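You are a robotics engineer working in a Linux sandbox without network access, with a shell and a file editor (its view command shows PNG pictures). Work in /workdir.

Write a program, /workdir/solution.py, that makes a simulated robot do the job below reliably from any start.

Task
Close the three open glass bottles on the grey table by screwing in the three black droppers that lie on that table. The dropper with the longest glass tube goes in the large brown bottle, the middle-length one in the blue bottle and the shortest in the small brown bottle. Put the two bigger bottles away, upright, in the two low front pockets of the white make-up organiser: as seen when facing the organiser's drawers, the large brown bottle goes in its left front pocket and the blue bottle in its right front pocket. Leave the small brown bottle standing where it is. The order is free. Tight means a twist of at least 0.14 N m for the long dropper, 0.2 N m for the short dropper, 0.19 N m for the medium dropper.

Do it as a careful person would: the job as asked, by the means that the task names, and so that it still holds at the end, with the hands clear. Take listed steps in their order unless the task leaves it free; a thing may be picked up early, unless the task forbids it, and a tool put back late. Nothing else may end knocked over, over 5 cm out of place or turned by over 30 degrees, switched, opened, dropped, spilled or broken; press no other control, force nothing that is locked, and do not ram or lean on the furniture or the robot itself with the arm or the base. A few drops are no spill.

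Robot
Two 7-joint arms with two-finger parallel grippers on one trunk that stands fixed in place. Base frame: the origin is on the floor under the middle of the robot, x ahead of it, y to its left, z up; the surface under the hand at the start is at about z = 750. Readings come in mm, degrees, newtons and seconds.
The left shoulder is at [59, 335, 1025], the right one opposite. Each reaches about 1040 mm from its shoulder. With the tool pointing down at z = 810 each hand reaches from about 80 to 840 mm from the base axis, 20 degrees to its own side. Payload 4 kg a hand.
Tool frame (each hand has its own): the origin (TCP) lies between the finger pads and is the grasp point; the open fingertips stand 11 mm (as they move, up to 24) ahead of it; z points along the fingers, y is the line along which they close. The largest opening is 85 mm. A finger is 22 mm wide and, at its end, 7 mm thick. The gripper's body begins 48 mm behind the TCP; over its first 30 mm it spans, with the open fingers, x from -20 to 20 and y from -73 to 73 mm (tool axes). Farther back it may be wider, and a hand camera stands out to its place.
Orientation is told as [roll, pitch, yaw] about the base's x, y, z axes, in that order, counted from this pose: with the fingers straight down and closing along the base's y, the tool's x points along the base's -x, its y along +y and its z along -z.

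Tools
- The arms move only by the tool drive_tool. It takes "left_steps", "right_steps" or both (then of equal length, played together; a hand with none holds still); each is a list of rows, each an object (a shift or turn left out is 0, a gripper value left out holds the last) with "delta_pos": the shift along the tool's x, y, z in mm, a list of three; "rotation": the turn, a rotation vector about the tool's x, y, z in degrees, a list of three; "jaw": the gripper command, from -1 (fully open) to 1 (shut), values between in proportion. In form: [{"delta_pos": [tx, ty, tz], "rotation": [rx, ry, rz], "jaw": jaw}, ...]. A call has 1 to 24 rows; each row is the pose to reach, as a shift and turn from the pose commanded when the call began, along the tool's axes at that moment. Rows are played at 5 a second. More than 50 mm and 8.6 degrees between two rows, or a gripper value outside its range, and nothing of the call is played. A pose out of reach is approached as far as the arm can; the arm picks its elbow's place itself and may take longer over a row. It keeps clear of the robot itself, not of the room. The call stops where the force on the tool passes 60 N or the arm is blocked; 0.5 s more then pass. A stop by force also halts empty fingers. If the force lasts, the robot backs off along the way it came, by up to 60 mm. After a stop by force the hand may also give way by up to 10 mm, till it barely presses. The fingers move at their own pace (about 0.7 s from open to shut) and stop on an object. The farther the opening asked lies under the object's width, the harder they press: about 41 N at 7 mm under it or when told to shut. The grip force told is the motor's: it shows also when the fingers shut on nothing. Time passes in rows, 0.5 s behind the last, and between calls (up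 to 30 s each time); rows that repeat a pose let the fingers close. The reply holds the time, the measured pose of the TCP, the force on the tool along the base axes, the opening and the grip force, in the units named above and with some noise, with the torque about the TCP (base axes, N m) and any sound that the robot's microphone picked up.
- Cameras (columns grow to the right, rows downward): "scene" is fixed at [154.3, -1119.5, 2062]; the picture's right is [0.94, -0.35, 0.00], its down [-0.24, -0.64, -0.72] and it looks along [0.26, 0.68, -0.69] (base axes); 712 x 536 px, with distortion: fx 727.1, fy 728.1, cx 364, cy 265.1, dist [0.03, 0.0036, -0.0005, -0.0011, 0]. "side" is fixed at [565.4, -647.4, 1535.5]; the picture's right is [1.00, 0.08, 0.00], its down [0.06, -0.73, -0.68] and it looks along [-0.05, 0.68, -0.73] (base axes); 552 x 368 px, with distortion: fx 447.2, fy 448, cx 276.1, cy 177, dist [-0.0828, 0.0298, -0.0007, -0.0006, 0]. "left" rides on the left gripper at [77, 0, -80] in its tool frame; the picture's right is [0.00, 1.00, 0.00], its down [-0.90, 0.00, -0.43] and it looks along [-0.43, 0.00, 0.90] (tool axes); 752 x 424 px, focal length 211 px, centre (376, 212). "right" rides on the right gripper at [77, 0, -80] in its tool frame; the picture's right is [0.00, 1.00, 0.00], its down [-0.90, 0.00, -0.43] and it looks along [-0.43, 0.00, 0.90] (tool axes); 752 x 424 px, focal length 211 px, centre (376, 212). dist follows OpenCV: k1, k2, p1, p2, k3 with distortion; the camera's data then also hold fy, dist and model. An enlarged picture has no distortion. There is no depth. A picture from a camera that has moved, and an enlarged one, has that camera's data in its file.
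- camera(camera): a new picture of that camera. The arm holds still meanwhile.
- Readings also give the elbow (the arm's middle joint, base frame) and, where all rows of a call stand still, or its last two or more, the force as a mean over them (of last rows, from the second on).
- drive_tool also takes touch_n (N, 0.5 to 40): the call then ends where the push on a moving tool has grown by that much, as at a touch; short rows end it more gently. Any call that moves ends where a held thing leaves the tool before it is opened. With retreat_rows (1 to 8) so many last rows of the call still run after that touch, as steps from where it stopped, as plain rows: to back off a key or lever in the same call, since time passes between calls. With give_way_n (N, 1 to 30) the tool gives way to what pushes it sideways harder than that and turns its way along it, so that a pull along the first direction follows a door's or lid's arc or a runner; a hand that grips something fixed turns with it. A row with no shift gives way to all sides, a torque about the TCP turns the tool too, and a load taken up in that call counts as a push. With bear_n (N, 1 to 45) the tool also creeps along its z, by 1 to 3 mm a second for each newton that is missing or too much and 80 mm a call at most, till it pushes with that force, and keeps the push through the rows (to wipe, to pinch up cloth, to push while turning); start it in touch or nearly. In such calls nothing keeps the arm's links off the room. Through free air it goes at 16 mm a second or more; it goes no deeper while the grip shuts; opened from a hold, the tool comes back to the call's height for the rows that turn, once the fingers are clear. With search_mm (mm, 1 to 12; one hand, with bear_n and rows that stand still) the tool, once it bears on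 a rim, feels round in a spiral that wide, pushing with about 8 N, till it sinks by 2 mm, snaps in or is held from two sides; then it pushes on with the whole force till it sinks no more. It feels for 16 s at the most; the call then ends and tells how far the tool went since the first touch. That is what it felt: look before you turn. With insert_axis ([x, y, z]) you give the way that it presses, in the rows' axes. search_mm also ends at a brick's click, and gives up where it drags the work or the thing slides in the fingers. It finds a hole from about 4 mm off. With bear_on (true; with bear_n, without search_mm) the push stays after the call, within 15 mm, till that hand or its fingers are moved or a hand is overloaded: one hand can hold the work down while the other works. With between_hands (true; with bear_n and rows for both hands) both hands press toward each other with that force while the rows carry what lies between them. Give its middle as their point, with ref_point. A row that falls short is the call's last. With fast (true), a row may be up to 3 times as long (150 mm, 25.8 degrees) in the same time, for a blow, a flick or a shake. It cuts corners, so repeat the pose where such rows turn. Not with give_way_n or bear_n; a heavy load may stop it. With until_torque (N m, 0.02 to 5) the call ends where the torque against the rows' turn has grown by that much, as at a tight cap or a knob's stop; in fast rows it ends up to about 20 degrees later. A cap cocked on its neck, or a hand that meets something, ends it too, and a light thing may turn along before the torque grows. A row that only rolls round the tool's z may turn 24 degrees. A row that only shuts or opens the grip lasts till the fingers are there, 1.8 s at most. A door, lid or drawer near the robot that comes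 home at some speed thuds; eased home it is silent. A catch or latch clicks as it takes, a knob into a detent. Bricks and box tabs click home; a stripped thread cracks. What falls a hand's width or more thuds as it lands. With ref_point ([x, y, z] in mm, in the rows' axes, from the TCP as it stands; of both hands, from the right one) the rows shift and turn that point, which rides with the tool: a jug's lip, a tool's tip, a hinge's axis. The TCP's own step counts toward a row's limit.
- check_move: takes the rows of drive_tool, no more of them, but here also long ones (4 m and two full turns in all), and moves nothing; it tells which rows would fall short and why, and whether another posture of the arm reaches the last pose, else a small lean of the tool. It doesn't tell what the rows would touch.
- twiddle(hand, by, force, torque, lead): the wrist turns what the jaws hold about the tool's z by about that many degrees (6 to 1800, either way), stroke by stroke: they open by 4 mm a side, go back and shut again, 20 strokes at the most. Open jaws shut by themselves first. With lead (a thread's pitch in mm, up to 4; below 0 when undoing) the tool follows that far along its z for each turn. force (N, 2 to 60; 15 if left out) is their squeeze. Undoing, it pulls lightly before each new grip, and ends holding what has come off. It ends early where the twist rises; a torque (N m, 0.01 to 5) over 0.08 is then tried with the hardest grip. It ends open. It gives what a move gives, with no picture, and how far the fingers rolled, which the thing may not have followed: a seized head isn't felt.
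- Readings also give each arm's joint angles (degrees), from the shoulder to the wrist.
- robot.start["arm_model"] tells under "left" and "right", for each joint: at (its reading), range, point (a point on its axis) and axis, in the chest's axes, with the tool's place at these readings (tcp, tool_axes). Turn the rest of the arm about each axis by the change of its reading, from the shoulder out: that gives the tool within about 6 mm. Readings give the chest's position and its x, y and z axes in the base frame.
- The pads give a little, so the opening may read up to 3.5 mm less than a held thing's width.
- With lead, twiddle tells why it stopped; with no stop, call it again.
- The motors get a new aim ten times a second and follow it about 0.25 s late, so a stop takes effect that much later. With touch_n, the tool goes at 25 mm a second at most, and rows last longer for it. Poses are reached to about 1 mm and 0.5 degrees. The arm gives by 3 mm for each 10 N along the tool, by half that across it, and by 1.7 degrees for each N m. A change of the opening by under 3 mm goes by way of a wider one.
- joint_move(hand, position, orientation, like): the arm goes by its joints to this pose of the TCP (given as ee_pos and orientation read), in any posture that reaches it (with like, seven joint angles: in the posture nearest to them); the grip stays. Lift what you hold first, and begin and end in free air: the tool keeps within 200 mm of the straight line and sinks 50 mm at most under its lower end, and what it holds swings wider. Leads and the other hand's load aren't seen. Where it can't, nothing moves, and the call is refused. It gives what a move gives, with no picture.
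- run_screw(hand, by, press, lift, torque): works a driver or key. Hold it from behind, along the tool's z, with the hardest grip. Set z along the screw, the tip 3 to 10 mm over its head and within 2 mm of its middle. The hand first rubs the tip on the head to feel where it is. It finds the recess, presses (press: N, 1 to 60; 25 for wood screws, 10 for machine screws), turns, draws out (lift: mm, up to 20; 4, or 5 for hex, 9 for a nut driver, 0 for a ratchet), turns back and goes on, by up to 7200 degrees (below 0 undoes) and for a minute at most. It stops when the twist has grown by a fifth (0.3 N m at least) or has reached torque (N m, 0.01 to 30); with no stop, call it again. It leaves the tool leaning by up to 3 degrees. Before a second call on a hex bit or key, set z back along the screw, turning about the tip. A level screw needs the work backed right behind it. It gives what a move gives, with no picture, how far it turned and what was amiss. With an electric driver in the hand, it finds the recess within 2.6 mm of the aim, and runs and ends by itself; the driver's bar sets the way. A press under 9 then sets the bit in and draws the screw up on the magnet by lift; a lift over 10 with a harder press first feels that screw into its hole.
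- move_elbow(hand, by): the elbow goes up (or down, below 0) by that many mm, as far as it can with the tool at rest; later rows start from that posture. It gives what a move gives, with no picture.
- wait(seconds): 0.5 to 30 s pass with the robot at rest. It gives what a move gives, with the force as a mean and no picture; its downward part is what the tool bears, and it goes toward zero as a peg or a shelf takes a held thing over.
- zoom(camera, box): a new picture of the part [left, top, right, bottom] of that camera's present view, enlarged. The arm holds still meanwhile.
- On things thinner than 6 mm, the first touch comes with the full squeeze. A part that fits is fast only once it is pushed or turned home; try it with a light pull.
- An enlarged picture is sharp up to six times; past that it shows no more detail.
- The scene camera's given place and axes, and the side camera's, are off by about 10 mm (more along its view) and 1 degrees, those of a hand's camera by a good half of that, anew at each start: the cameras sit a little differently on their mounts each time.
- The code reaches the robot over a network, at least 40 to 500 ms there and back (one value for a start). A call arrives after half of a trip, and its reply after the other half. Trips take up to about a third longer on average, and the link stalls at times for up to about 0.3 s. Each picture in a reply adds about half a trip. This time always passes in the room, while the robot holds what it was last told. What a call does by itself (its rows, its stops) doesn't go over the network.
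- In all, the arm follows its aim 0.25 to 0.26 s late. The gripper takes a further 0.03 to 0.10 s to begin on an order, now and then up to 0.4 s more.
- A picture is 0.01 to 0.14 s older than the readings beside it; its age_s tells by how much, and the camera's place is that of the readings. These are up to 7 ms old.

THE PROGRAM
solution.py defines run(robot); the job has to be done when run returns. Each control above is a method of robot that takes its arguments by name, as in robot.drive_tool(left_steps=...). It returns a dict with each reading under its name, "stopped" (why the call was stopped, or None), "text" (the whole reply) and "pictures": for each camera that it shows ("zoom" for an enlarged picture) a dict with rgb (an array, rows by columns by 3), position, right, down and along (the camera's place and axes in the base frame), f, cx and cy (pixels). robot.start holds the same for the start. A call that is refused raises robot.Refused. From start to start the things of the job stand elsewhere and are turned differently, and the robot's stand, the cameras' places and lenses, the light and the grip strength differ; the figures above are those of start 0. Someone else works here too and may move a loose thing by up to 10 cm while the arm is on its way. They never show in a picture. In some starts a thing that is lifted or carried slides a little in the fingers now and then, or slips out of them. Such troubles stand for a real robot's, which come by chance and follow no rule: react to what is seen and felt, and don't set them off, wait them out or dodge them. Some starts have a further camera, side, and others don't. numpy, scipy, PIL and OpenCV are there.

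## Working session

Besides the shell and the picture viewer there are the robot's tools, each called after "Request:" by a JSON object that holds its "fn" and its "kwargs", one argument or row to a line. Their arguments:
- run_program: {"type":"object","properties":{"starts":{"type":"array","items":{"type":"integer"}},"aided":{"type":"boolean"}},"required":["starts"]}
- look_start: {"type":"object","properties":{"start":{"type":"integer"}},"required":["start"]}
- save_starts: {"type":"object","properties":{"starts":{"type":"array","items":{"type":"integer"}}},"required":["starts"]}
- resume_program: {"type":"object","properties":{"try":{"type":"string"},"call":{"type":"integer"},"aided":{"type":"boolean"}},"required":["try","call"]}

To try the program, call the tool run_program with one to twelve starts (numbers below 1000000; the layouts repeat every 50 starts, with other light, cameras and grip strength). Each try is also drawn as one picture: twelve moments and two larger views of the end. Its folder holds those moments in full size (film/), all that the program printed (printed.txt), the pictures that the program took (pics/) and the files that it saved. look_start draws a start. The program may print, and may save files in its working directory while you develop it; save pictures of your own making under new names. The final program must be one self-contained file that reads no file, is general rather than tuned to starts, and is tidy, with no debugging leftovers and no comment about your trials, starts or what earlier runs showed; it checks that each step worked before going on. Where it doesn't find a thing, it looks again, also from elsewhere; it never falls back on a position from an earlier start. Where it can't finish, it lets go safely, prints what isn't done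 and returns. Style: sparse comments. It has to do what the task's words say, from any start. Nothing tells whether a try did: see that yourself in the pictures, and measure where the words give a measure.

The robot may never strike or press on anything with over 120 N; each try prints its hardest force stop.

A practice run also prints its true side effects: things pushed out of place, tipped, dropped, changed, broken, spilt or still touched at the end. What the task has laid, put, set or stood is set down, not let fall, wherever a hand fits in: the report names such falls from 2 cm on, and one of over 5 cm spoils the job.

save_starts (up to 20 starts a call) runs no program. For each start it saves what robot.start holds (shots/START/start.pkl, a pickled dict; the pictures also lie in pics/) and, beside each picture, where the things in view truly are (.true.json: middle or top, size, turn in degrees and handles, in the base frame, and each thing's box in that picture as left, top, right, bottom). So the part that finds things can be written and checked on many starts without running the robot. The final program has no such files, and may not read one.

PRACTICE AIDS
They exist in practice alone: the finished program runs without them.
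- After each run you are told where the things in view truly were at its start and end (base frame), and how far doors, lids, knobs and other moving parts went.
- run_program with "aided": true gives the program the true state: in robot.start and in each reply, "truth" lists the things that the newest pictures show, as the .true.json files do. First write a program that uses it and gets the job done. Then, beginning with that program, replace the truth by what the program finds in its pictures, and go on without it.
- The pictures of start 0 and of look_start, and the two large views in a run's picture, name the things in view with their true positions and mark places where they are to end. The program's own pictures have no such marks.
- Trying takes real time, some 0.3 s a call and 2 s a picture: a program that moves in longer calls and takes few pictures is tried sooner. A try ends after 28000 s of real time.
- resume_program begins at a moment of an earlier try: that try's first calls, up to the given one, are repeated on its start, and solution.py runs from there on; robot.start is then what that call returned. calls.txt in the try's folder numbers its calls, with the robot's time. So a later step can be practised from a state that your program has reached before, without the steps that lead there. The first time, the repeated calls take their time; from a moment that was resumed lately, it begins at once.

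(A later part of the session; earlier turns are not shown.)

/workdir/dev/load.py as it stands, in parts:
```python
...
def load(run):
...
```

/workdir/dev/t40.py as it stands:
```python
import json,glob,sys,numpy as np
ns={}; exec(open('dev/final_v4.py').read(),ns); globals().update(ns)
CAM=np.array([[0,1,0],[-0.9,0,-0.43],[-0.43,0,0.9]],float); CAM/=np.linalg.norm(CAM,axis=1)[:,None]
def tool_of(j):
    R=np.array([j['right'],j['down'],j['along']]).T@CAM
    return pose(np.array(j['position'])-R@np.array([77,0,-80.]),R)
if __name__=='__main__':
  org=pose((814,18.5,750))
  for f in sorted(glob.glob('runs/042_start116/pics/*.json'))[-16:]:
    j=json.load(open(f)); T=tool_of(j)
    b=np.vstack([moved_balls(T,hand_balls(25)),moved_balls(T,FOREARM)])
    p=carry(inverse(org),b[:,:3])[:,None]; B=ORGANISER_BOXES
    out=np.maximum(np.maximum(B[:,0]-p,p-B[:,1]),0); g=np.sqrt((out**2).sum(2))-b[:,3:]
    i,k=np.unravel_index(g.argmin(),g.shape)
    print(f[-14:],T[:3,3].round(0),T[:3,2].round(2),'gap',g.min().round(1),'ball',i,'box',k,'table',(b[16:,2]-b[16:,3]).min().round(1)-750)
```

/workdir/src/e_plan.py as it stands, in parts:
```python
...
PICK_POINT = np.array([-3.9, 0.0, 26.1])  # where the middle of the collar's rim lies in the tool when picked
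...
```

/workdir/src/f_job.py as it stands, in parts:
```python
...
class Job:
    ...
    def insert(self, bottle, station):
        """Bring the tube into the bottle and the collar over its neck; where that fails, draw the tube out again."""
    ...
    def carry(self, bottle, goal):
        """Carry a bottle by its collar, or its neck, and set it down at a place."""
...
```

View /workdir/runs/042_start156/film.png

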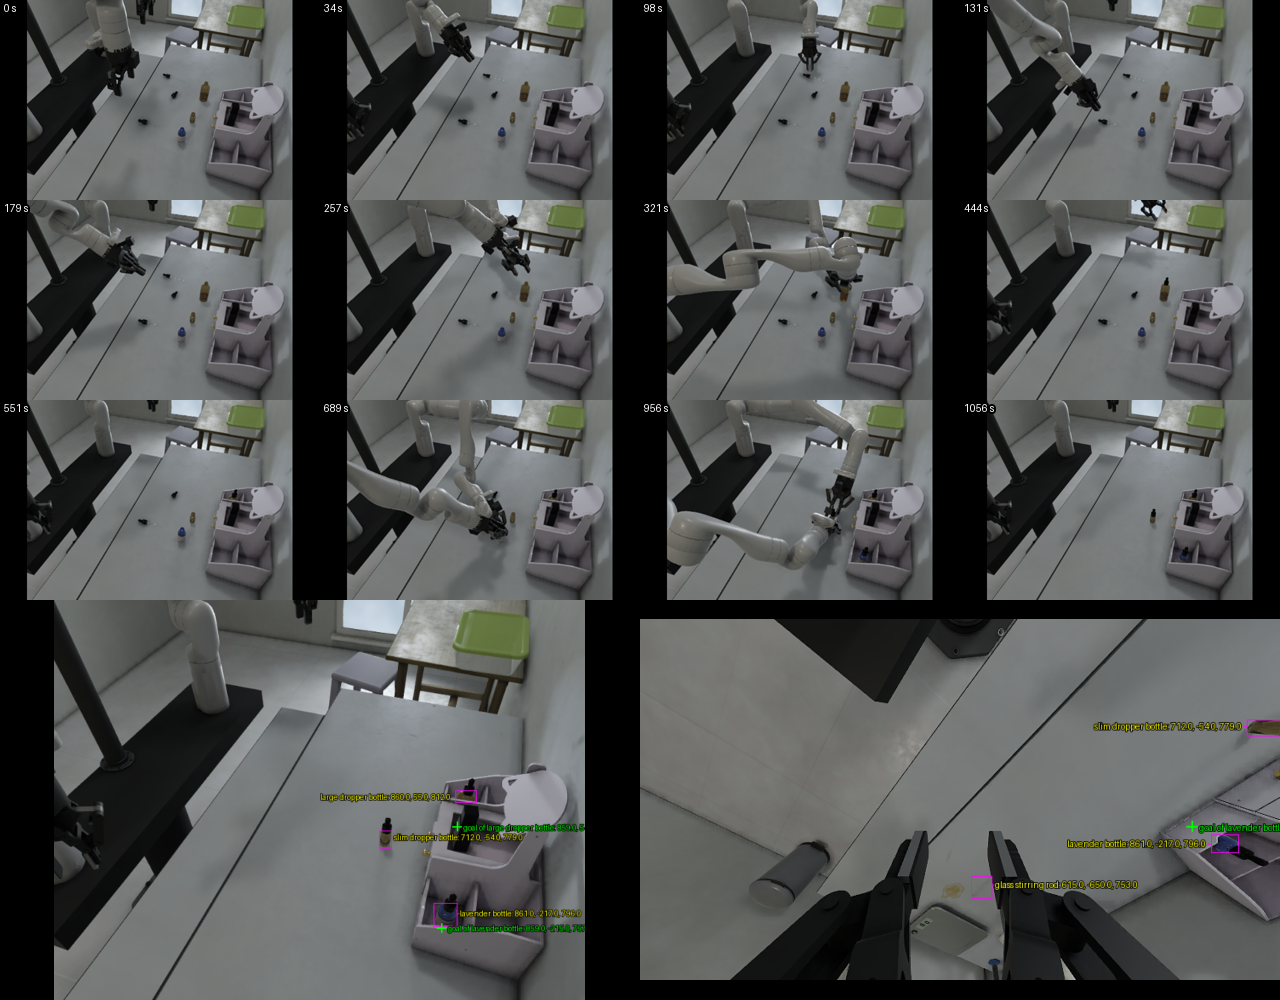

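```bash
cd /workdir; cat src/d_look.py; cat dev/t28.py
```

```text
# ---------------------------------------------------------------- looking

# Ways to look, as (direction toward the hand's own side, lean, distance, camera up); overviews begin with their aim.
OVERVIEWS = [((660, 0), (-15, 50, 370, True)), ((520, 0), (0, 0, 340, False)), ((680, 220), (-35, 50, 330, True)),
             ((520, 260), (0, 0, 340, False)), ((700, -160), (-10, 40, 340, True)), ((720, 420), (0, 35, 340, True))]
CALIBRATION = [(0, -10, 300, False), (0, 30, 175, False), (170, 0, 250, False), (0, 45, 240, True),
               (-70, 45, 175, True), (90, 0, 230, False), (-40, 35, 210, True), (0, 10, 220, False)]


class Eyes:
    """Finds the things of the job with the hand cameras."""

    def __init__(self, mover, bottles):
        self.mover, self.room, self.bottles = mover, mover.room, bottles
        self.droppers = [b.dropper for b in bottles]
        self.mounts = {h: np.zeros(6) for h in HANDS}
        self.doubt = 3.0

    def view(self, hand, picture):
        mover = self.mover
        return View(picture, self.mounts[hand], hand, mover.tool(hand), mover.opening(hand), mover.body(OTHER[hand]))

    def wide(self, hand):
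        self.mover.call("wait", seconds=0.5)
        return self.view(hand, self.mover.call("camera", camera=hand)["pictures"][hand])

    def close(self, hand, points, margin):
        """An enlarged picture of the points, or None where they are out of view."""
        lens, mount = self.mover.robot.start["pictures"][hand], self.mounts[hand]
        p = carry(inverse(self.mover.tool(hand) @ CAMERA @ pose(mount[:3], turn(mount[3:]))), np.atleast_2d(points))
        if p[:, 2].max() < 30:
            return None
        p[:, 2] = np.maximum(p[:, 2], 30)
        size = np.array(lens["rgb"].shape[1::-1])
        pixels = np.clip((lens["cx"], lens["cy"]) + lens["f"] * p[:, :2] / p[:, 2:], 0, size)
        middle = (pixels.min(0) + pixels.max(0)) / 2
        if (middle < 15).any() or (middle > size - 15).any():
            return None
        needed = np.ptp(pixels, axis=0) / 2 + margin * lens["f"] / p[:, 2].min()
        half = size * np.clip((needed / size).max(), 1 / 12, 0.45)
        middle = np.clip(middle, half, size - half)
        box = [int(round(v)) for v in (*(middle - half), *(middle + half))]
        return self.view(hand, self.mover.call("zoom", camera=hand, box=box)["pictures"]["zoom"])

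    def look_at(self, hand, target, way):
        """Bring a hand's camera to look at a point; False where the arm can't get there."""
        direction, lean, distance, camera_up = way
        axes = slant(SIDE[hand] * direction, lean, camera_up)
        goal = tool_at(target, axes, carry(CAMERA, (0, -0.15 * distance, distance)))
        return self.mover.reach(hand, goal)

    def heads(self, wide):
        """The dropper heads that lie in a wide view."""
        found = [h for middle, _ in dark_patches(wide, self.room.table) for h in self.heads_at(wide.hand, middle, 32)]
        return [h for k, h in enumerate(found) if all(norm(h[:3, 3] - g[:3, 3]) > 12 for g in found[:k])]

    def heads_at(self, hand, point, margin):
        view = self.close(hand, point, margin)
        return [] if view is None else find_heads(view, self.room.table, self.doubt)

    def tube_view(self, hand, head):
        return self.close(hand, carry(head, [(0, 0, -5), (0, 0, 112)]), 12)

    def spot_dropper(self, hand, dropper):
        """Look for a dropper where it was last seen; True if it lies there or close by."""
        self.mover.call("wait", seconds=0.5)
        for head in self.heads_at(hand, carry(dropper.place, (0, 0, -16)), 34):
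            if norm(head[:3, 3] - dropper.place[:3, 3]) < 30:
                dropper.place = head
                return True
        return False

    def cover(self, view, thing):
        """Where bottles may hide another thing in a view."""
        others = [b for b in self.bottles if b is not thing and b.place is not None]
        return view.paint_balls([ball for b in others for ball in b.balls()])

    def gone(self, hand, apart):
        """The things on the table that should show plainly to a hand's camera, and do not."""
        wide = self.wide(hand)
        for thing in self.room.things:
            if thing is not apart and thing.place is not None and self.room.before(thing.place[:3, 3]):
                parts, kind = (glass(thing), thing.colour) if thing in self.bottles else (HEAD, "dark")
                pixels = wide.project(carry(thing.place, np.vstack(parts)))
                hidden = sample(wide.map("robot") | self.cover(wide, thing), pixels).mean()
                if wide.inside(pixels, 6).all() and hidden < 0.15 and wide.scale(thing.place[:3, 3]) > 0.6:
                    log('  near', thing.name, wide.scale(thing.place[:3, 3]) * 100, contrast(wide, thing.place, parts, kind, level_grid(3, 1.5)).max() * 100)
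                    if contrast(wide, thing.place, parts, kind, level_grid(3, 1.5)).max() < 0.18:
                        yield thing

    def spot_bottle(self, hand, bottle, guess=None):
        """Look for a bottle where it was last seen, or at a guess; True if it stands there or close by."""
        guess = bottle.place if guess is None else guess
        if guess[2, 2] < 0.9:
            return self.spot_fallen(hand, bottle, carry(bottle.collar(guess), (0, 0, -16)))
        ends = carry(guess, [(0, 0, 0), (0, 0, bottle.height + 25 * bottle.capped)])
        view = self.close(hand, ends, bottle.radius + 8)
        if view is None:
            return False
        if bottle.capped:
            place, score = fit_cap(view, bottle, guess)
            found = score > 0.42
        else:
            hidden, shifts = self.cover(view, bottle), level_grid(14, 2.0)
            scores = contrast(view, guess, glass(bottle), bottle.colour, shifts, hidden)
            scores[len(shifts) // 2] += 0.1 * (guess is bottle.place)
            place, score = fit_bottle([view], bottle, shifted(guess, shifts[scores.argmax()]), hidden)
            found = score > (0.33 if bottle.colour == "brown" else 0.2)
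        log('  spot', bottle.name, hand, place[:3, 3], score * 100, truth=bottle)
        if found:
            bottle.place = place
        return found

    def spot_fallen(self, hand, bottle, point):
        """Look for a closed bottle that lies on the table with its head near a point."""
        view = self.close(hand, point, 34)
        for head in find_heads(view, self.room.table + bottle.radius - COLLAR_RADIUS) if view else []:
            place = lying([*lying_values(head)[:4], 0]) @ inverse(bottle.collar(np.eye(4)))
            whole = self.close(hand, carry(place, [(0, 0, 0), (0, 0, bottle.height)]), bottle.radius + 8)
            score = contrast(whole, place, glass(bottle)[:1], bottle.colour, [(0, 0, 0)])[0] if whole else 0.0
            log('  fallen', bottle.name, hand, carry(place, bottle.height / 2 * UP), score * 100, truth=bottle)
            if score > 0.12:
                bottle.place = place
                return True
        return False

    def find_bottle(self, wide, bottle):
        """Look for a bottle in its pocket, where it was, and wherever a wide view hints at it."""
        hand, room = wide.hand, self.room
        if bottle.closed and bottle.pocket:
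            bottle.stowed = self.spot_bottle(hand, bottle, pose(room.goal(bottle)))
            if bottle.stowed:
                return True
        guesses = [guess for _, guess in find_bottles(wide, bottle, room.table, self.cover(wide, bottle))]
        guesses = ([] if bottle.place is None else [bottle.place]) + guesses
        if any(self.spot_bottle(hand, bottle, guess) for guess in [g for g in guesses if room.before(g[:3, 3])][:4]):
            return True
        patches = dark_patches(wide, room.table + bottle.radius - COLLAR_RADIUS) if bottle.capped else []
        return any(self.spot_fallen(hand, bottle, point) for point, _ in patches if room.before(point))

    def spot_organiser(self, wide):
        score, guess = find_knobs(wide, self.room.table)
        view = self.close(wide.hand, carry(guess, WIRES.reshape(-1, 3)), 25) if score > 0.3 else None
        if view is not None:
            score, guess = find_knobs(view, self.room.table)
            if score > 0.45:
                place, score = fit_organiser(view, guess)
                if score > 0.55:
                    self.room.organiser = place
                    return True
        return False

    def overviews(self):
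        """Wide views of the table from one place after another."""
        for (x, y), way in OVERVIEWS:
            for hand in sorted(HANDS, key=lambda h: (self.mover.held[h] is not None, self.mover.resting(h))):
                if self.mover.held[hand] is None and self.mover.rest(OTHER[hand]) and self.look_at(
                        hand, (x, SIDE[hand] * y, self.room.table + 30), way):
                    yield self.wide(hand)
                    if not y:
                        break

    def search(self, bottles, heads, organiser):
        """Look over the table till these bottles, so many dropper heads and the organiser are seen.

        Gives the heads, each with the length of its tube once the cameras are corrected.
        """
        def known():
            return [head for head, length in found if self.doubt > 1 or any(d.fits(length) for d in self.droppers)]

        def enough():
            return len(found) >= heads and len(known()) >= heads - 1

        found = []
        for wide in self.overviews():
            organiser = organiser and not self.spot_organiser(wide)
            bottles = [bottle for bottle in bottles if not self.find_bottle(wide, bottle)]
            caps = [b.collar(b.place) for b in self.bottles if b.capped and b.place is not None]
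            for head in [] if enough() else self.heads(wide):
                if all(norm((head - other)[:2, 3]) > 22 for other in caps + known()):
                    view = self.tube_view(wide.hand, head) if self.doubt < 1 else None
                    found = [f for f in found if norm((head - f[0])[:2, 3]) > 22]
                    found.append((head, view and tube_length([view], head)))
            if not bottles and not organiser and enough():
                break
        for bottle in bottles:
            bottle.place = None
        return found

    def sight(self, heads):
        """Look at the heads from many sides; gives the sightings of each, and views of its tube."""
        sightings, tubes = [{} for _ in heads], [[] for _ in heads]
        for hand in sorted(HANDS, key=self.mover.resting):
            self.mover.rest(OTHER[hand])
            own = sorted(heads, key=lambda h: -SIDE[hand] * h[1, 3])[:2]
            target, count = np.mean([carry(h, (0, 0, -16)) for h in own], 0), 0
            for way in CALIBRATION:
                if count < 5 and self.look_at(hand, target, way):
                    self.mover.call("wait", seconds=0.5)
                    seen = False
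                    for head, sighting, tube in zip(heads, sightings, tubes):
                        middle = carry(head, (0, 0, -16))
                        view = self.close(hand, middle, 38) if norm(middle - target) < 200 else None
                        for place in find_heads(view, self.room.table, self.doubt) if view else []:
                            if norm((place - head)[:2, 3]) < 35 and place[:3, 2] @ head[:3, 2] > 0.9:
                                sighting[view], seen = (place, Trace(view, place, HEAD, "dark", 1)), True
                                if sum(v.hand == hand for v in sighting) < 3:
                                    tube.append(self.tube_view(hand, place))
                    count += seen
        return [(sighting, [v for v in tube if v]) for sighting, tube in zip(sightings, tubes) if len(sighting) > 1]

    def correct_cameras(self, sightings):
        """Fit the cameras' mounts to the sightings, of which all but one have to agree; gives the heads."""
        if all(sum(v.hand == h for s in sightings for v in s) >= 4 for h in HANDS):
            table, heads, matches = calibrate(self.mounts, sightings, self.room.table)
            log('matches', np.sort(matches)[:4].round(2))
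            if sorted(matches)[1] > 0.4:
                self.room.table, self.doubt = table, 0.3
                return heads
        for mount in self.mounts.values():
            mount[:] = 0
        self.doubt = 3.0
        raise Trouble("too few views of the droppers agree to correct the cameras")

    def survey(self):
        heads = [head for head, _ in self.search(self.bottles, 3, True)]
        if not heads or self.room.organiser is None:
            raise Trouble("the droppers or the organiser are not to be seen")
        for dropper, head in zip(self.droppers, heads):
            dropper.place = head
        seen = self.sight(heads)
        heads = self.correct_cameras([sighting for sighting, _ in seen])
        measured = [(head, tube_length(views, head) if views else None) for head, (_, views) in zip(heads, seen)]
        log('tubes', np.array([m[1] for m in measured], float))
        for dropper in self.droppers:
            dropper.place = None
        self.name_droppers(measured, self.droppers)
        self.search(self.bottles, 0, True)

    def review(self):
        """Find everything anew."""
        loose = [b.dropper for b in self.bottles if not b.capped]
        measured = self.search(self.bottles, len(loose), True)
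        log('lengths', np.array([m[1] for m in measured], float))
        self.name_droppers(measured, loose)
        for bottle in self.bottles:
            if not bottle.capped and bottle.dropper.place is None and bottle.standing():
                bottle.capped = self.capped(bottle)

    def capped(self, bottle):
        """Whether a dropper sits in the bottle's neck."""
        for wide in self.overviews():
            view = self.close(wide.hand, carry(bottle.collar(bottle.place), (0, 0, -20)), 40)
            if view is not None:
                place, score = fit_cap(view, bottle, bottle.place)
                return score > 0.42 and norm((place - bottle.place)[:3, 3]) < 12
        return False

    @staticmethod
    def name_droppers(measured, droppers):
        """Give each dropper the only head with its length of tube; else the one at its place, or the last one."""
        def merit(dropper, head, length):
            stays = head is not None and dropper.place is not None and norm((head - dropper.place)[:3, 3]) < 7
            fits = dropper.fits(length) and sum(dropper.fits(other) for _, other in measured) == 1
            return 3 * fits + 2 * stays

        orders = itertools.permutations(measured + [(None, None)] * (len(droppers) - len(measured)), len(droppers))
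        best = max(orders, key=lambda order: sum(merit(d, *m) for d, m in zip(droppers, order)))
        unsure = [d for d, m in zip(droppers, best) if not merit(d, *m)]
        for dropper, (head, _) in zip(droppers, best):
            dropper.place = None if dropper in unsure and len(unsure) > 1 else head
exec(open('/workdir/dev/env.py').read())
import json
def pview(f,opening=10):
    j=json.load(open(f[:-4]+'.json')); j=j.get('camera',j) if isinstance(j.get('camera'),dict) else j
    p=dict(j); p['rgb']=cv2.imread(f)[:,:,::-1]
    axes=np.column_stack([p[k] for k in('right','down','along')]); cam=pose(p['position'],Rotation.from_matrix(axes).as_matrix())
    return View(p,np.zeros(6),'left',cam@inverse(CAMERA),opening,[])
if __name__=='__main__':
  ims=[]
  for n in (22,28,34,40,47,52,66,72):
    v=pview(f'/workdir/runs/032_start39/pics/{n:03d}_zoom.png'); v.n=n; im=bgr(v); P=list(dark_patches(v,750)); o=[]
    for middle,patch in P:
        best=(0,None)
        for d in range(0,360,15):
            place=lying([*(middle+15.5*heading(d)),d,0]); model=v.paint([carry(place,p) for p in HEAD])>0
            best=max(best,((model&patch).sum()/(model|patch).sum(),place),key=lambda b:b[0])
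        pl,m=fit_head([v],best[1],750,3.0); o.append((round(best[0],2),round(m,2),lying_values(pl)))
        dots(im,outline(v,pl,HEAD,2)[1])
    print(n,len(P),o)
    d=cv2.cvtColor((v.map('dark')*255).astype(np.uint8),cv2.COLOR_GRAY2BGR)
    for _,patch in P: d[patch,2]=255; d[patch,0]//=2
    ims+=[im[:,180:580],d[:,180:580]]
  mont(ims,4,'v/a.png',0.9)
```

```bash
cd /workdir; cat > dev/t41.py <<'E'
"""Which dropper (left/middle/right on the table = long/short/medium in the true lists) was approached in which order."""
import sys; sys.path.insert(0,'dev')
from t40 import *
for d in sys.argv[1:]:
    out=[]
    for f in sorted(glob.glob(d+'/pics/*_zoom.json'),key=lambda f:int(f.split('/')[-1].split('_')[0])):
        T=tool_of(json.load(open(f)))
        if abs(T[2,2]+0.707)<0.02 and T[2,0]<0 and abs(T[2,3]-857)<6: out.append(tuple(int(v) for v in carry(T,PICK_POINT)[:2]))
    print(d[-12:],out)
E
python dev/t41.py runs/042_start*
python - <<'E'
import sys; sys.path.insert(0,'dev')
from t40 import *
for f in sorted(glob.glob('runs/042_start156/pics/*.json'))[:150]:
    T=tool_of(json.load(open(f))); print(f.split('/')[-1][:5],T[:3,3].round().astype(int).tolist(),end='; ')
E
```

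```text
042_start109 [(522, 158), (518, -182), (582, 13)]
042_start110 [(521, 210), (520, -128), (584, 65)]
042_start111 [(572, 210), (571, -130), (632, 65)]
042_start112 [(521, 109), (520, -229), (585, -35)]
042_start113 [(472, 161), (470, -177), (533, 14)]
042_start114 [(571, 108), (569, -228), (633, -34)]
042_start115 [(520, 209), (519, -129), (582, 65)]
042_start116 [(519, 159), (517, -179), (581, 13)]
042_start156 [(520, 210), (519, -129), (582, 65)]
042_start192 [(522, 110), (520, -231), (500, 58)]
000_l [432, 155, 1105]; 000_r [500, -213, 1053]; 000_s [758, -610, 1401]; 000_s [657, 838, 1646]; 011_l [474, 51, 983]; 012_z [473, 51, 983]; 013_z [473, 51, 983]; 014_z [473, 51, 983]; 015_z [473, 51, 983]; 017_z [473, 51, 983]; 018_z [473, 51, 983]; 019_z [473, 51, 983]; 020_z [473, 51, 983]; 021_z [473, 51, 983]; 025_l [496, 2, 1029]; 026_z [496, 2, 1029]; 027_z [496, 2, 1029]; 028_z [496, 2, 1029]; 030_z [496, 2, 1029]; 031_z [496, 2, 1029]; 032_z [496, 2, 1029]; 033_z [496, 2, 1029]; 034_z [496, 2, 1029]; 038_z [569, 147, 979]; 039_z [569, 147, 979]; 040_z [569, 147, 979]; 041_z [569, 147, 979]; 042_z [569, 147, 979]; 043_z [569, 147, 979]; 047_z [521, 147, 860]; 048_z [521, 147, 860]; 049_z [521, 147, 860]; 050_z [521, 147, 860]; 051_z [521, 147, 860]; 052_z [521, 147, 860]; 056_z [541, 147, 931]; 057_z [541, 147, 931]; 058_z [541, 147, 931]; 062_z [516, 223, 815]; 063_z [516, 223, 815]; 064_z [516, 223, 815]; 068_z [544, 156, 912]; 069_z [544, 156, 912]; 070_z [544, 156, 912]; 075_z [527, -130, 977]; 076_z [527, -130, 977]; 078_z [527, -130, 977]; 079_z [527, -130, 977]; 083_z [478, -130, 858]; 084_z [478, -130, 858]; 085_z [478, -130, 858]; 086_z [478, -130, 858]; 090_z [497, -131, 930]; 091_z [497, -131, 930]; 095_z [474, -206, 813]; 096_z [474, -206, 813]; 100_z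 [501, -139, 911]; 101_z [501, -139, 911]; 105_r [474, -50, 983]; 106_z [474, -50, 983]; 107_z [474, -50, 983]; 108_z [474, -50, 983]; 109_z [474, -50, 983]; 118_r [500, 210, 886]; 122_z [500, 210, 886]; 126_z [500, 211, 857]; 144_l [694, 148, 888]; 146_z [694, 148, 888]; 149_z [692, 149, 834]; 158_z [723, 111, 822]; 161_z [723, 111, 822]; 164_z [723, 111, 822]; 168_z [723, 111, 822]; 271_l [674, 122, 897]; 273_z [674, 122, 897]; 276_z [674, 124, 879]; 290_z [803, 75, 924]; 297_l [473, 51, 983]; 298_z [473, 51, 983]; 299_z [473, 51, 983]; 300_z [473, 51, 983]; 301_z [473, 51, 983]; 302_z [473, 51, 983]; 303_z [473, 51, 983]; 304_z [473, 51, 983]; 305_z [473, 51, 983]; 307_z [473, 51, 983]; 308_z [473, 51, 983]; 311_l [496, 1, 1029]; 312_z [496, 1, 1029]; 313_z [496, 1, 1029]; 314_z [496, 1, 1029]; 315_z [496, 1, 1029]; 316_z [496, 1, 1029]; 317_z [496, 1, 1029]; 318_z [496, 1, 1029]; 319_z [496, 1, 1029]; 320_z [496, 1, 1029]; 327_r [499, -129, 886]; 330_z [499, -129, 886]; 334_z [498, -130, 858]; 348_l [644, -124, 887]; 350_z [644, -123, 887]; 353_z [643, -124, 802]; 357_z [681, -155, 793]; 361_z [681, -155, 793]; 364_z [681, -155, 793]; 367_z [681, -155, 793]; 435_r [632, -169, 893]; 437_z [632, -169, 893]; 440_z [631, -167, 848]; 456_z [801, -223, 891]; 463_l [588, 86, 886]; 466_z [588, 86, 886]; 470_z [588, 86, 856]; 485_r [702, -111, 890]; 488_z [702, -111, 890]; 491_z [700, -110, 787]; 496_z [710, -63, 775]; 499_z [709, -63, 775]; 502_z [709, -63, 775]; 505_z [709, -63, 775]; 588_l [474, 51, 982]; 589_z [474, 51, 982]; 590_z [474, 51, 982]; 591_z [474, 51, 982]; 592_z [474, 51, 982]; 
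```

```bash
cd /workdir; ls -t dev | head -14; cat build.sh; cat src/d_find.py; grep -n "def tube_length" -A42 src/c_vision.py; cat dev/x_j.py | head -70
```

```text
t41.py
t40.py
final_v4.py
x_r.py
t44.py
x_j.py
t43.py
t42.py
cal
t39.py
t38.py
t37.py
t36.py
t35.py
#!/bin/bash
cd /workdir; cat src/[a-z]_*.py dev/rec.py "$@" > solution.py


# ---------------------------------------------------------------- bottles and organiser

def glass(bottle):
    """The convex parts of a bottle's outline."""
    r, top, base = bottle.radius - 0.5, bottle.height, bottle.height - 19
    dome = [(bottle.shoulder + u * (base - bottle.shoulder), 9 + (r - 9) * np.sqrt(1 - u * u))
            for u in (0, 0.4, 0.7, 0.9, 1)]
    return [solid([(0, r - 2), (2.5, r)] + dome), solid([(base - 1, 9.7), (top - 15, 9.7)]),
            solid([(top - 15, 7.7), (top - 0.8, 7.7), (top - 0.3, 7.2)]), solid([(top - 9, 8.4), (top - 3.5, 8.4)])]


def level_grid(reach, step):
    line = np.arange(-reach, reach + step / 2, step)
    return np.array([(x, y, 0.0) for x in line for y in line])


def contrast(view, place, parts, kind, shifts, hidden=None):
    """For each shift of a thing, how much stronger the map is just inside its outline than just outside."""
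    scale = view.scale(place[:3, 3])
    points, _, normal = outline(view, place, parts, 3 * scale)
    out = normal @ view.camera()[:3, :2].T * max(2.2, 1.5 / scale)
    points = carry(place, points) + np.asarray(shifts, float)[:, None]
    inner, outer = view.project(points - out), view.project(points + out)
    covered = view.map("robot") if hidden is None else view.map("robot") | hidden
    seen = view.inside(inner) & view.inside(outer) & (sample(covered, inner) == 0)
    step = sample(view.map(kind), inner) - sample(view.map(kind), outer)
    return (step * seen).sum(1) / np.maximum(seen.sum(1), 0.6 * seen.shape[1] + 1)


def blobs(view, kind, level, least, most):
    """Where the coloured patches of a fitting area (mm2) would be at this height."""
    count, _, stats, middles = cv2.connectedComponentsWithStats((view.map(kind) > 0.4).astype(np.uint8))
    for k in range(1, count):
        middle = view.on_level(middles[k], level)
        scale = view.scale(middle)
        if on_table(middle) and scale > 0.25 and least < stats[k, 4] / scale ** 2 < most:
            yield middle, max(stats[k, 2:4]) / scale


def find_bottles(view, bottle, table, hidden=None):
    """Places where the bottle may stand in this view, as (contrast, frame), the likeliest first."""
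    found = []
    for middle, size in blobs(view, bottle.colour, table + 0.6 * bottle.height, 120, 9000):
        place = pose((middle[0], middle[1], table))
        for reach, step in ((min(20 + size / 2, 90), 3.0), (3, 1.0)):
            shifts = level_grid(reach, step)
            scores = contrast(view, place, glass(bottle), bottle.colour, shifts, hidden)
            place = shifted(place, shifts[scores.argmax()])
        found.append((scores.max(), place))
    return sorted((f for f in found if f[0] > 0.2), key=lambda f: -f[0])


def fit_bottle(views, bottle, place, hidden=None, reaches=(4, 2, 1, 1)):
    """Fit a standing bottle to the views; gives its frame and the contrast of its outline."""
    parts = glass(bottle)

    def misfit(y):
        return np.concatenate([t.misfit(shifted(place, (*y[:2], 0)), swell=y[2] * t.scale) for t in traces])

    for reach in reaches:
        traces = [Trace(v, place, parts, bottle.colour, reach, hidden, 0.04) for v in views]
        x = robust_fit(misfit, np.zeros(3), lambda y: y / (10, 10, 0.05), reach)
        place = shifted(place, (*x[:2], 0))
    return place, min(contrast(v, place, parts, bottle.colour, [(0, 0, 0)], hidden)[0] for v in views)


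def fit_cap(view, bottle, place):
    """Fit a closed bottle by its dropper's head; gives its frame and the contrast of the head's outline."""
    shifts = level_grid(14, 2.0)
    place = shifted(place, shifts[contrast(view, bottle.collar(place), HEAD, "dark", shifts).argmax()])
    for reach in (3, 1.5, 1):
        trace = Trace(view, bottle.collar(place), HEAD, "dark", reach)
        x = robust_fit(lambda y: trace.misfit(bottle.collar(shifted(place, (*y, 0)))),
                       np.zeros(2), lambda y: y / 5, reach)
        place = shifted(place, (*x, 0))
    return place, contrast(view, bottle.collar(place), HEAD, "dark", [(0, 0, 0)])[0] * min(1.0, trace.seen / 0.8)


# The organiser's knobs and its plainest edges, in its own frame.
KNOBS = [solid([(z - 7, 4), (z - 3, 7.5), (z + 3, 7.5), (z + 7, 4)]) + (x, 1.7, 0)
         for z in (34.5, 91.5) for x in (-13, -5)]
WIRES = np.array([((22.5, -50, 123), (22.5, 50, 123)), ((22.5, 50, 123), (157, 50, 123)),
                  ((22.5, -50, 123), (157, -50, 123)), ((0, -73, 60.3), (0, 73, 60.3)),
                  ((0, 75.5, 5), (0, 75.5, 118)), ((0, -75, 5), (0, -75, 118)),
                  ((86, 88, 96), (86, 183, 96)), ((86, -88, 96), (86, -183, 96))], float)


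def find_knobs(view, table):
    """Where the organiser's two brass knobs fit best, as (contrast, the organiser's frame facing the robot)."""
    best = (0.0, None)
    for middle, _ in blobs(view, "brown", table + 91.5, 60, 900):
        place, shifts = pose((middle[0] + 9, middle[1] - 1.7, table)), level_grid(10, 1.0)
        lower, upper = (np.maximum(contrast(view, place, KNOBS[k:k + 2], "brown", shifts), 0.05) for k in (0, 2))
        scores = np.sqrt(lower * upper)
        best = max(best, (scores.max(), shifted(place, shifts[scores.argmax()])), key=lambda b: b[0])
    return best


def fit_organiser(view, place):
    """Fit the organiser's edges, starting from its knobs; gives its frame and the share of the edges that shows."""
    light = cv2.GaussianBlur(view.map("light"), (0, 0), 1.0)
    slope = np.hypot(cv2.Sobel(light, cv2.CV_32F, 1, 0), cv2.Sobel(light, cv2.CV_32F, 0, 1)) / 8
    edges = cv2.GaussianBlur(np.clip(slope / 0.05, 0, 1), (0, 0), 1.2) * (view.map("robot") == 0)
    points = np.concatenate([np.linspace(a, b, 16) for a, b in WIRES])
    for angles, shifts in ((np.arange(-40, 40.1, 1.0), level_grid(6, 1.5)),
                           (np.arange(-1, 1.1, 0.25), level_grid(1.5, 0.5))):
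        options = [swung(place, carry(place, (-9, 1.7, 0)), a * UP) for a in angles]
        pixels = view.project(np.array([carry(T, points) for T in options])[:, None] + shifts[:, None])
        scores = (sample(edges, pixels) * view.inside(pixels)).mean(2)
        k, j = np.unravel_index(scores.argmax(), scores.shape)
        place = shifted(options[k], shifts[j])
    return place, scores.max()
336:def tube_length(views, place):
337-    """The length of a lying dropper's tube: where the marks end that surely show along its first stretch."""
338-    along, shown = np.arange(5, 112, 0.5), 0.0
339-    for view in views:
340-        marks, offsets, _ = tube_marks(view, view.map("light"), place, along, 12)
341-        tried = straight_lines(marks, np.flatnonzero(np.abs(offsets) <= 0.75), np.arange(-0.4, 0.401, 0.01))
342-        tried = tried.reshape(-1, len(along))
343-        shown = shown + tried[np.cumsum(tried - 0.001, axis=1)[:, 50:].max(1).argmax()]
344-    return along[np.cumsum(shown - 0.35 * np.median(shown[:40])).argmax()]
345-
346-
347-def fit_tube(views, tools, backdrop, grip, tube):
348-    """Where a dropper that hangs in another hand's view lies in its tool, from its glass tube.
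349-
350-    Gives that frame, and how strongly the tube shows.
351-    """
352-    x, lights = np.zeros(4), [less_backdrop(view, backdrop) for view in views]
353-
354-    def frame(y):
355-        return grip @ pose((y[0], y[1], 0), turn((y[2], y[3], 0)))
356-
357-    for reach in (16, 3, 2):
358-        planes, strengths = [], []
359-        for view, light, tool in zip(views, lights, tools):
360-            place = tool @ frame(x)
361-            along = np.arange(6, tube + 14, 0.5)
362-            pixels = view.project(carry(place, along[:, None] * UP))
363-            covered = (sample(cv2.blur(light, (9, 9)), pixels) < -0.3) & (along < min(30, tube - 20))
364-            along = along[view.inside(pixels, 4) & (along > along[covered].max(initial=0) + 2)]
365-            sure = int((along < tube - 8).sum())
366-            if sure < 18:
367-                return grip, 0.0
368-            marks, offsets, side = tube_marks(view, light, place, along, reach)
369-            firsts, slopes = np.arange(len(offsets)), np.arange(-reach, reach + 0.1, 0.125) * 8 / max(sure, 80)
370-            scores = ndimage.gaussian_filter(straight_lines(marks[:sure], firsts, slopes).mean(2), 1.5)
371-            strays = (offsets[:, None] / 16) ** 2 + ((offsets[:, None] + slopes * sure / 8) / 20) ** 2
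372-            i, j = np.unravel_index((scores * np.exp(-strays)).argmax(), scores.shape)
373-            a, b = (carry(place, along[k] * UP) + (offsets[i] + slopes[j] * k / 8) * side for k in (0, sure))
374-            eye = view.camera()[:3, 3]
375-            planes.append((tool, eye, unit(np.cross(a - eye, b - eye)), along[[0, sure]]))
376-            strengths.append(scores[i, j])
377-
378-        def misfit(y):
BN={'large brown bottle':'large dropper bottle','blue bottle':'lavender bottle','small brown bottle':'slim dropper bottle'}
RESUME=None
def log(*a,truth=None,held=None,save=False):
    m=JOB.mover; r=m.robot; o=[]
    for x in a:
        if isinstance(x,dict): x={k:v for k,v in x.items() if k not in('holding','held','working')}; x=' '.join(f'{k}={v if not isinstance(v,(float,tuple)) else np.round(v,1)}' for k,v in x.items())
        o.append(f'{x:.1f}' if isinstance(x,(float,np.floating)) else (str(np.round(x,3).tolist()) if isinstance(x,np.ndarray) and abs(x).max(initial=0)<=1 else str(x)[:160]))
    if held: truth=held[1]
    if truth is not None and r.truth:
        t=r.truth.get(BN.get(truth.name,truth.name))
        if t: o.append(f"|T{r.truth_n.get(t['name'])} {t['centre']} y{t['yaw']} t{t['tilt']}")
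        if t and held:
            T=m.tool(held[0]); o.append(f"err {carry(held[2],(0,0,(truth.tube-39.4)/2))-carry(inverse(T),t['centre'])}")
    print(r.n,f"{m.state['time']:.0f}s",*o,flush=True)
    if save:
        th=JOB.room.things
        with open('states.pkl','ab') as f: _pk.dump((r.n,dict(things=[{k:v for k,v in vars(t).items() if k!='dropper'} for t in th],table=JOB.room.table,org=JOB.room.organiser,mounts=JOB.eyes.mounts,exits=JOB.exits,grasps={h:tuple(g) for h,g in JOB.grasps.items()},aim=m.aim,grip=m.grip,held={h:t and th.index(t) for h,t in m.held.items()},state={k:v for k,v in m.state.items() if k not in('pictures','truth')})),f)
def restore(J,run,n):
    with open(f'/workdir/runs/{run}/states.pkl','rb') as f:
        while True:
            k,d=_pk.load(f)
            if k==n: break
    m=J.mover; th=J.room.things
    for t,v in zip(th,d['things']): vars(t).update(v)
    J.room.table=d['table']; J.room.organiser=d['org']; J.eyes.mounts=d['mounts']; J.eyes.doubt=.3; J.exits=d['exits']; J.grasps={h:Grasp(*g) for h,g in d.get('grasps',{}).items()}; m.aim=d['aim']; m.grip=d['grip']
    m.held={h:None if i is None else th[i] for h,i in d['held'].items()}; m.state={**m.state,**d['state']}
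def run(robot):
    global JOB
    import sys,traceback; OUT=sys.stdout; F=sys.stdout=open('log.txt','w')
    r=Rec(robot)
    if RESUME:
        with open(f'/workdir/runs/{RESUME[0]}/rec.pkl','rb') as f: s0=_pk.load(f)[3]
        for p in s0['pictures'].values(): p['rgb']=cv2.imdecode(p['rgb'],1)
        r.start={**s0,**{k:v for k,v in r.start.items() if k!='pictures'}}; r.n=RESUME[1]
    JOB=Job(r)
    try:
        if RESUME:
            restore(JOB,*RESUME[:2]); exec(RESUME[2],globals())
        else: JOB.run()
    except Exception as t:
        log('TROUBLE FATAL',repr(t),save=True); traceback.print_exc(file=F)
    finally:
        log('END',[(b.closed,b.stowed) for b in JOB.bottles])
        sys.stdout=OUT; F.close(); L=open('log.txt').read().splitlines(); print('\n'.join([l[:130] for l in L if 'TROUBLE' in l][:5]+L[-1:]))
```

```bash
cd /workdir; for f in dev/t42.py dev/t43.py dev/t44.py dev/env.py; do echo "## $f"; cat $f; done; ls dev/cal | head -50 | tr '\n' ' '; nproc; grep -n "def tube_marks" -A32 src/c_vision.py
```

```text
## dev/t42.py
exec(open('/workdir/dev/t36.py').read().split("M,S=collect()")[0])
from multiprocessing import Pool
def run(M,S,spoil,rng):
    for h in HANDS: M[h][:]=0
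    E=Eyes.__new__(Eyes); E.mounts=M; E.room=Room(750.); E.doubt=3.; undo=[]
    pairs=[(s,v) for s in S for v in s]; moved={}
    for i in rng.permutation(len(pairs))[:spoil]:
        s,v=pairs[i]; d=rng.uniform(3,25)*heading(rng.uniform(0,360)); v.given[:3,3]+=d; v.tool=shifted(v.tool,d); moved[v]=d
    SS=[{v:(shifted(p,moved.get(v,0)),Trace(v,shifted(p,moved.get(v,0)),HEAD,'dark',1)) for v,p in s.items()} for s in S]
    try: H=np.array([h[:3,3] for h in E.correct_cameras(SS)])
    except Trouble: H=None
    for v,d in moved.items(): v.given[:3,3]-=d; v.tool=shifted(v.tool,-d)
    return H,np.r_[M['left'],M['right']]
def one(f):
    M,S=collect() if f=='106' else pickle.load(open(f,'rb')); rng=np.random.default_rng(len(f)+ord(f[-5 if len(f)>4 else 0])); S=[s for s in S if len(s)>1]
    t=time.time(); H,m=run(M,S,0,rng); t=time.time()-t
    if f=='106': print('106',H,m)
    out=[]
    for n in (1,1,2,3):
        H2,m2=run(M,S,n,rng); out.append(np.nan if H2 is None else np.abs(H2-H).max())
    return out+[t]
if __name__=='__main__':
    with Pool(2) as p: R=np.array(p.map(one,['106']+sorted(glob.glob('/workdir/dev/cal/*.pkl'))))
    print('gave up',np.isnan(R).sum(0),'median',np.nanmedian(R,0),'max',np.nanmax(R,0))
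    B=the_bottles(); D=[b.dropper for b in B]; P=[pose((500,y,760)) for y in (0,100,200)]
    def name(before,meas):
        for d,k in zip(D,before): d.place=None if k is None else P[k]
        Eyes.name_droppers([(P[k],l) for k,l in meas],D); return [None if d.place is None else int(d.place[1,3]/100) for d in D]
    N=[None]*3
    print(name(N,[(0,57),(1,89),(2,36)]),name(N,[(0,111),(1,88),(2,35)]),name(N,[(0,111),(1,10),(2,35)]),name(N,[(0,57),(2,35)]),
          name([0,1,2],[(0,57),(1,89),(2,36)]),name([0,1,2],[(0,57),(1,57),(2,None)]),name([0,1,2],[]))
## dev/t43.py
exec(open('/workdir/dev/t36.py').read().split("M,S=collect()")[0])
from multiprocessing import Pool
LOG=[]
def log(a,b): LOG.append(b)
def run(M,S,spoil,rng):
    for h in HANDS: M[h][:]=0
    E=Eyes.__new__(Eyes); E.mounts=M; E.room=Room(750.); E.doubt=3.; undo=[]
    pairs=[(s,v) for s in S for v in s]; moved={}
    for i in rng.permutation(len(pairs))[:spoil]:
        s,v=pairs[i]; d=rng.uniform(3,25)*heading(rng.uniform(0,360)); v.given[:3,3]+=d; v.tool=shifted(v.tool,d); moved[v]=d
    SS=[{v:(shifted(p,moved.get(v,0)),Trace(v,shifted(p,moved.get(v,0)),HEAD,'dark',1)) for v,p in s.items()} for s in S]
    try: H=np.array([h[:3,3] for h in E.correct_cameras(SS)])
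    except Trouble: H=None
    for v,d in moved.items(): v.given[:3,3]-=d; v.tool=shifted(v.tool,-d)
    return H,np.r_[M['left'],M['right']]
def one(f):
    M,S=collect() if f=='106' else pickle.load(open(f,'rb')); rng=np.random.default_rng(len(f)+ord(f[-5 if len(f)>4 else 0])); S=[s for s in S if len(s)>1]
    t=time.time(); H,m=run(M,S,0,rng); t=time.time()-t
    if H is None: print('short',f[-15:],flush=True); return [np.nan]*7
    low=LOG[-1][:2]
    if f=='106': print('106',H,m)
    out=[]
    for n in (1,1,2,3):
        H2,m2=run(M,S,n,rng); out.append(np.nan if H2 is None else np.abs((m2-m)*([1,1,1,3,3,3]*2)).max())
    return out+[t,*low]
if __name__=='__main__':
    with Pool(2) as p: R=np.array(p.map(one,['106']+sorted(glob.glob('/workdir/dev/cal/*.pkl'))))
    print('gave up',np.isnan(R).sum(0),'median',np.nanmedian(R,0),'max',np.nanmax(R,0))
    print(np.sort(R[:,:4],0).T.round(1)); print(np.sort(R[:,5:],0).T)
## dev/t44.py
exec(open('/workdir/dev/env.py').read())
D=[b.dropper for b in the_bottles()]; P=[pose((500,y,760)) for y in (0,100,200,300)]
def name(before,meas,D=D):
    for d,k in zip(D,before): d.place=None if k is None else P[k]
    Eyes.name_droppers([(P[k],l) for k,l in meas],D); return [None if d.place is None else int(d.place[1,3]/100) for d in D]
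N=[None]*3
for a in [(N,[(0,57),(1,89),(2,36)]),(N,[(0,111),(1,88),(2,35)]),(N,[(0,55),(1,57),(2,35)]),(N,[(0,57),(2,35)]),([0,1,2],[(0,57),(1,89),(2,36)]),
          ([0,1,2],[(0,57),(1,57),(2,None)]),([0,1,2],[(0,88),(3,20),(2,28)]),([0,1,2],[]),([],[(0,3)],[]),([],[],[])]: print(a[:2],'->',name(*a))
## dev/env.py
import sys,glob,time,os; sys.path.insert(0,'/workdir/dev'); sys.path.insert(0,'/workdir')
for _f in sorted(glob.glob('/workdir/src/[a-z]_*.py')): exec(compile(open(_f).read(),_f,'exec'))
from load import *; from mont import mont
np.set_printoptions(precision=2,suppress=True,linewidth=200)
def tool_of(st,h): return pose(st[h+'_ee_pos'],Rotation.from_euler('xyz',st[h+'_orientation'],degrees=True).as_matrix()@TOOL_DOWN)
def views_of(run,mounts=None,kinds=('camera','zoom'),a=0,b=10**9):
    mounts=mounts or {h:np.zeros(6) for h in HANDS}; st={}; V=[]; truth={}
    for n,name,k,d in load(run):
        st.update(d)
        for t in d.get('truth',[]) or []: truth[t['name']]=t
        if n>b: break
        if name in kinds and n>=a:
            for c,p in d['pictures'].items():
                h=k.get('camera',c)
                if h not in HANDS: continue
                o=OTHER[h]
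                v=View(p,mounts[h],h,tool_of(st,h),st[h+'_width'],moved_balls(tool_of(st,o),hand_balls(float(np.clip(st[o+'_width'],0,85))))); v.n=n; v.truth=dict(truth); v.state=dict(st); V.append(v)
    return V,mounts,truth
def bgr(v,g=0.7,tag=True):
    im=np.ascontiguousarray((255*(v.rgb[:,:,::-1]/255.)**g).astype(np.uint8))
    if tag: cv2.putText(im,f'{v.n} {v.hand}',(5,28),0,1,(0,255,255),2)
    return im
def dots(im,uv,c=(0,255,0),s=1):
    for u in np.asarray(uv).reshape(-1,2):
        if abs(u).max()<1e4: cv2.circle(im,(int(round((u[0]+.5)*s-.5)),int(round((u[1]+.5)*s-.5))),0,c,-1)
def log(*a,**k): pass
import re
def mounts_of(run):
    l=[l for l in open(f'/workdir/runs/{run}/log.txt') if 'survey' in l][0]
    return {h:np.array(re.search(h+r'=\[(.*?)\]',l).group(1).split(),float) for h in HANDS}
027_start24.pkl 027_start25.pkl 027_start26.pkl 027_start27.pkl 027_start28.pkl 027_start29.pkl 027_start50.pkl 027_start51.pkl 027_start52.pkl 027_start53.pkl 028_start54.pkl 028_start55.pkl 028_start56.pkl 028_start57.pkl 028_start58.pkl 028_start59.pkl 028_start60.pkl 028_start61.pkl 028_start62.pkl 028_start63.pkl 035_start42.pkl 035_start92.pkl 038_start106.pkl 2
308:def tube_marks(view, light, place, along, reach):
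309-    """How much the view looks like a glass tube at each distance along a dropper and each offset across it.
310-
311-    A tube shows as fine lines at both its walls and none just outside. Also gives the offsets, and their direction.
312-    """
313-    axis = carry(place, along[:, None] * UP)
314-    side = unit(np.cross(place[:3, 2], axis.mean(0) - view.camera()[:3, 3]))
315-    offsets = np.arange(-8 * (reach + 6), 8 * (reach + 6) + 1) / 8
316-    pixels = view.project(axis[:, None] + offsets[:, None] * side)
317-    strip = ndimage.uniform_filter1d(sample(light, pixels), 7, axis=0)
318-    lines = np.minimum(np.abs(strip - ndimage.gaussian_filter1d(strip, 4, axis=1)), 0.05) * view.inside(pixels)
319-    across = np.arange(-48, 49) / 8
320-
321-    def band(low, high):
322-        kernel = (across >= low) & (across <= high)
323-        return ndimage.correlate1d(lines, kernel / kernel.sum(), axis=1)[:, 48:-48]
324-
325-    walls = np.minimum(band(-3.1, -2.1), band(2.1, 3.1))
326-    return (walls + band(-3.1, 3.1)) / 2 - (band(-5.5, -3.9) + band(3.9, 5.5)) / 2, offsets[48:-48], side
327-
328-
329-def straight_lines(marks, firsts, slopes):
330-    """The marks along straight lines, as (first offset, slope, distance); all counted in samples."""
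331-    rows = np.arange(len(marks))
332-    columns = np.round(firsts[:, None, None] + slopes[:, None] * rows).astype(int)
333-    return marks[rows, np.clip(columns, 0, marks.shape[1] - 1)]
334-
335-
336-def tube_length(views, place):
337-    """The length of a lying dropper's tube: where the marks end that surely show along its first stretch."""
338-    along, shown = np.arange(5, 112, 0.5), 0.0
339-    for view in views:
340-        marks, offsets, _ = tube_marks(view, view.map("light"), place, along, 12)
```

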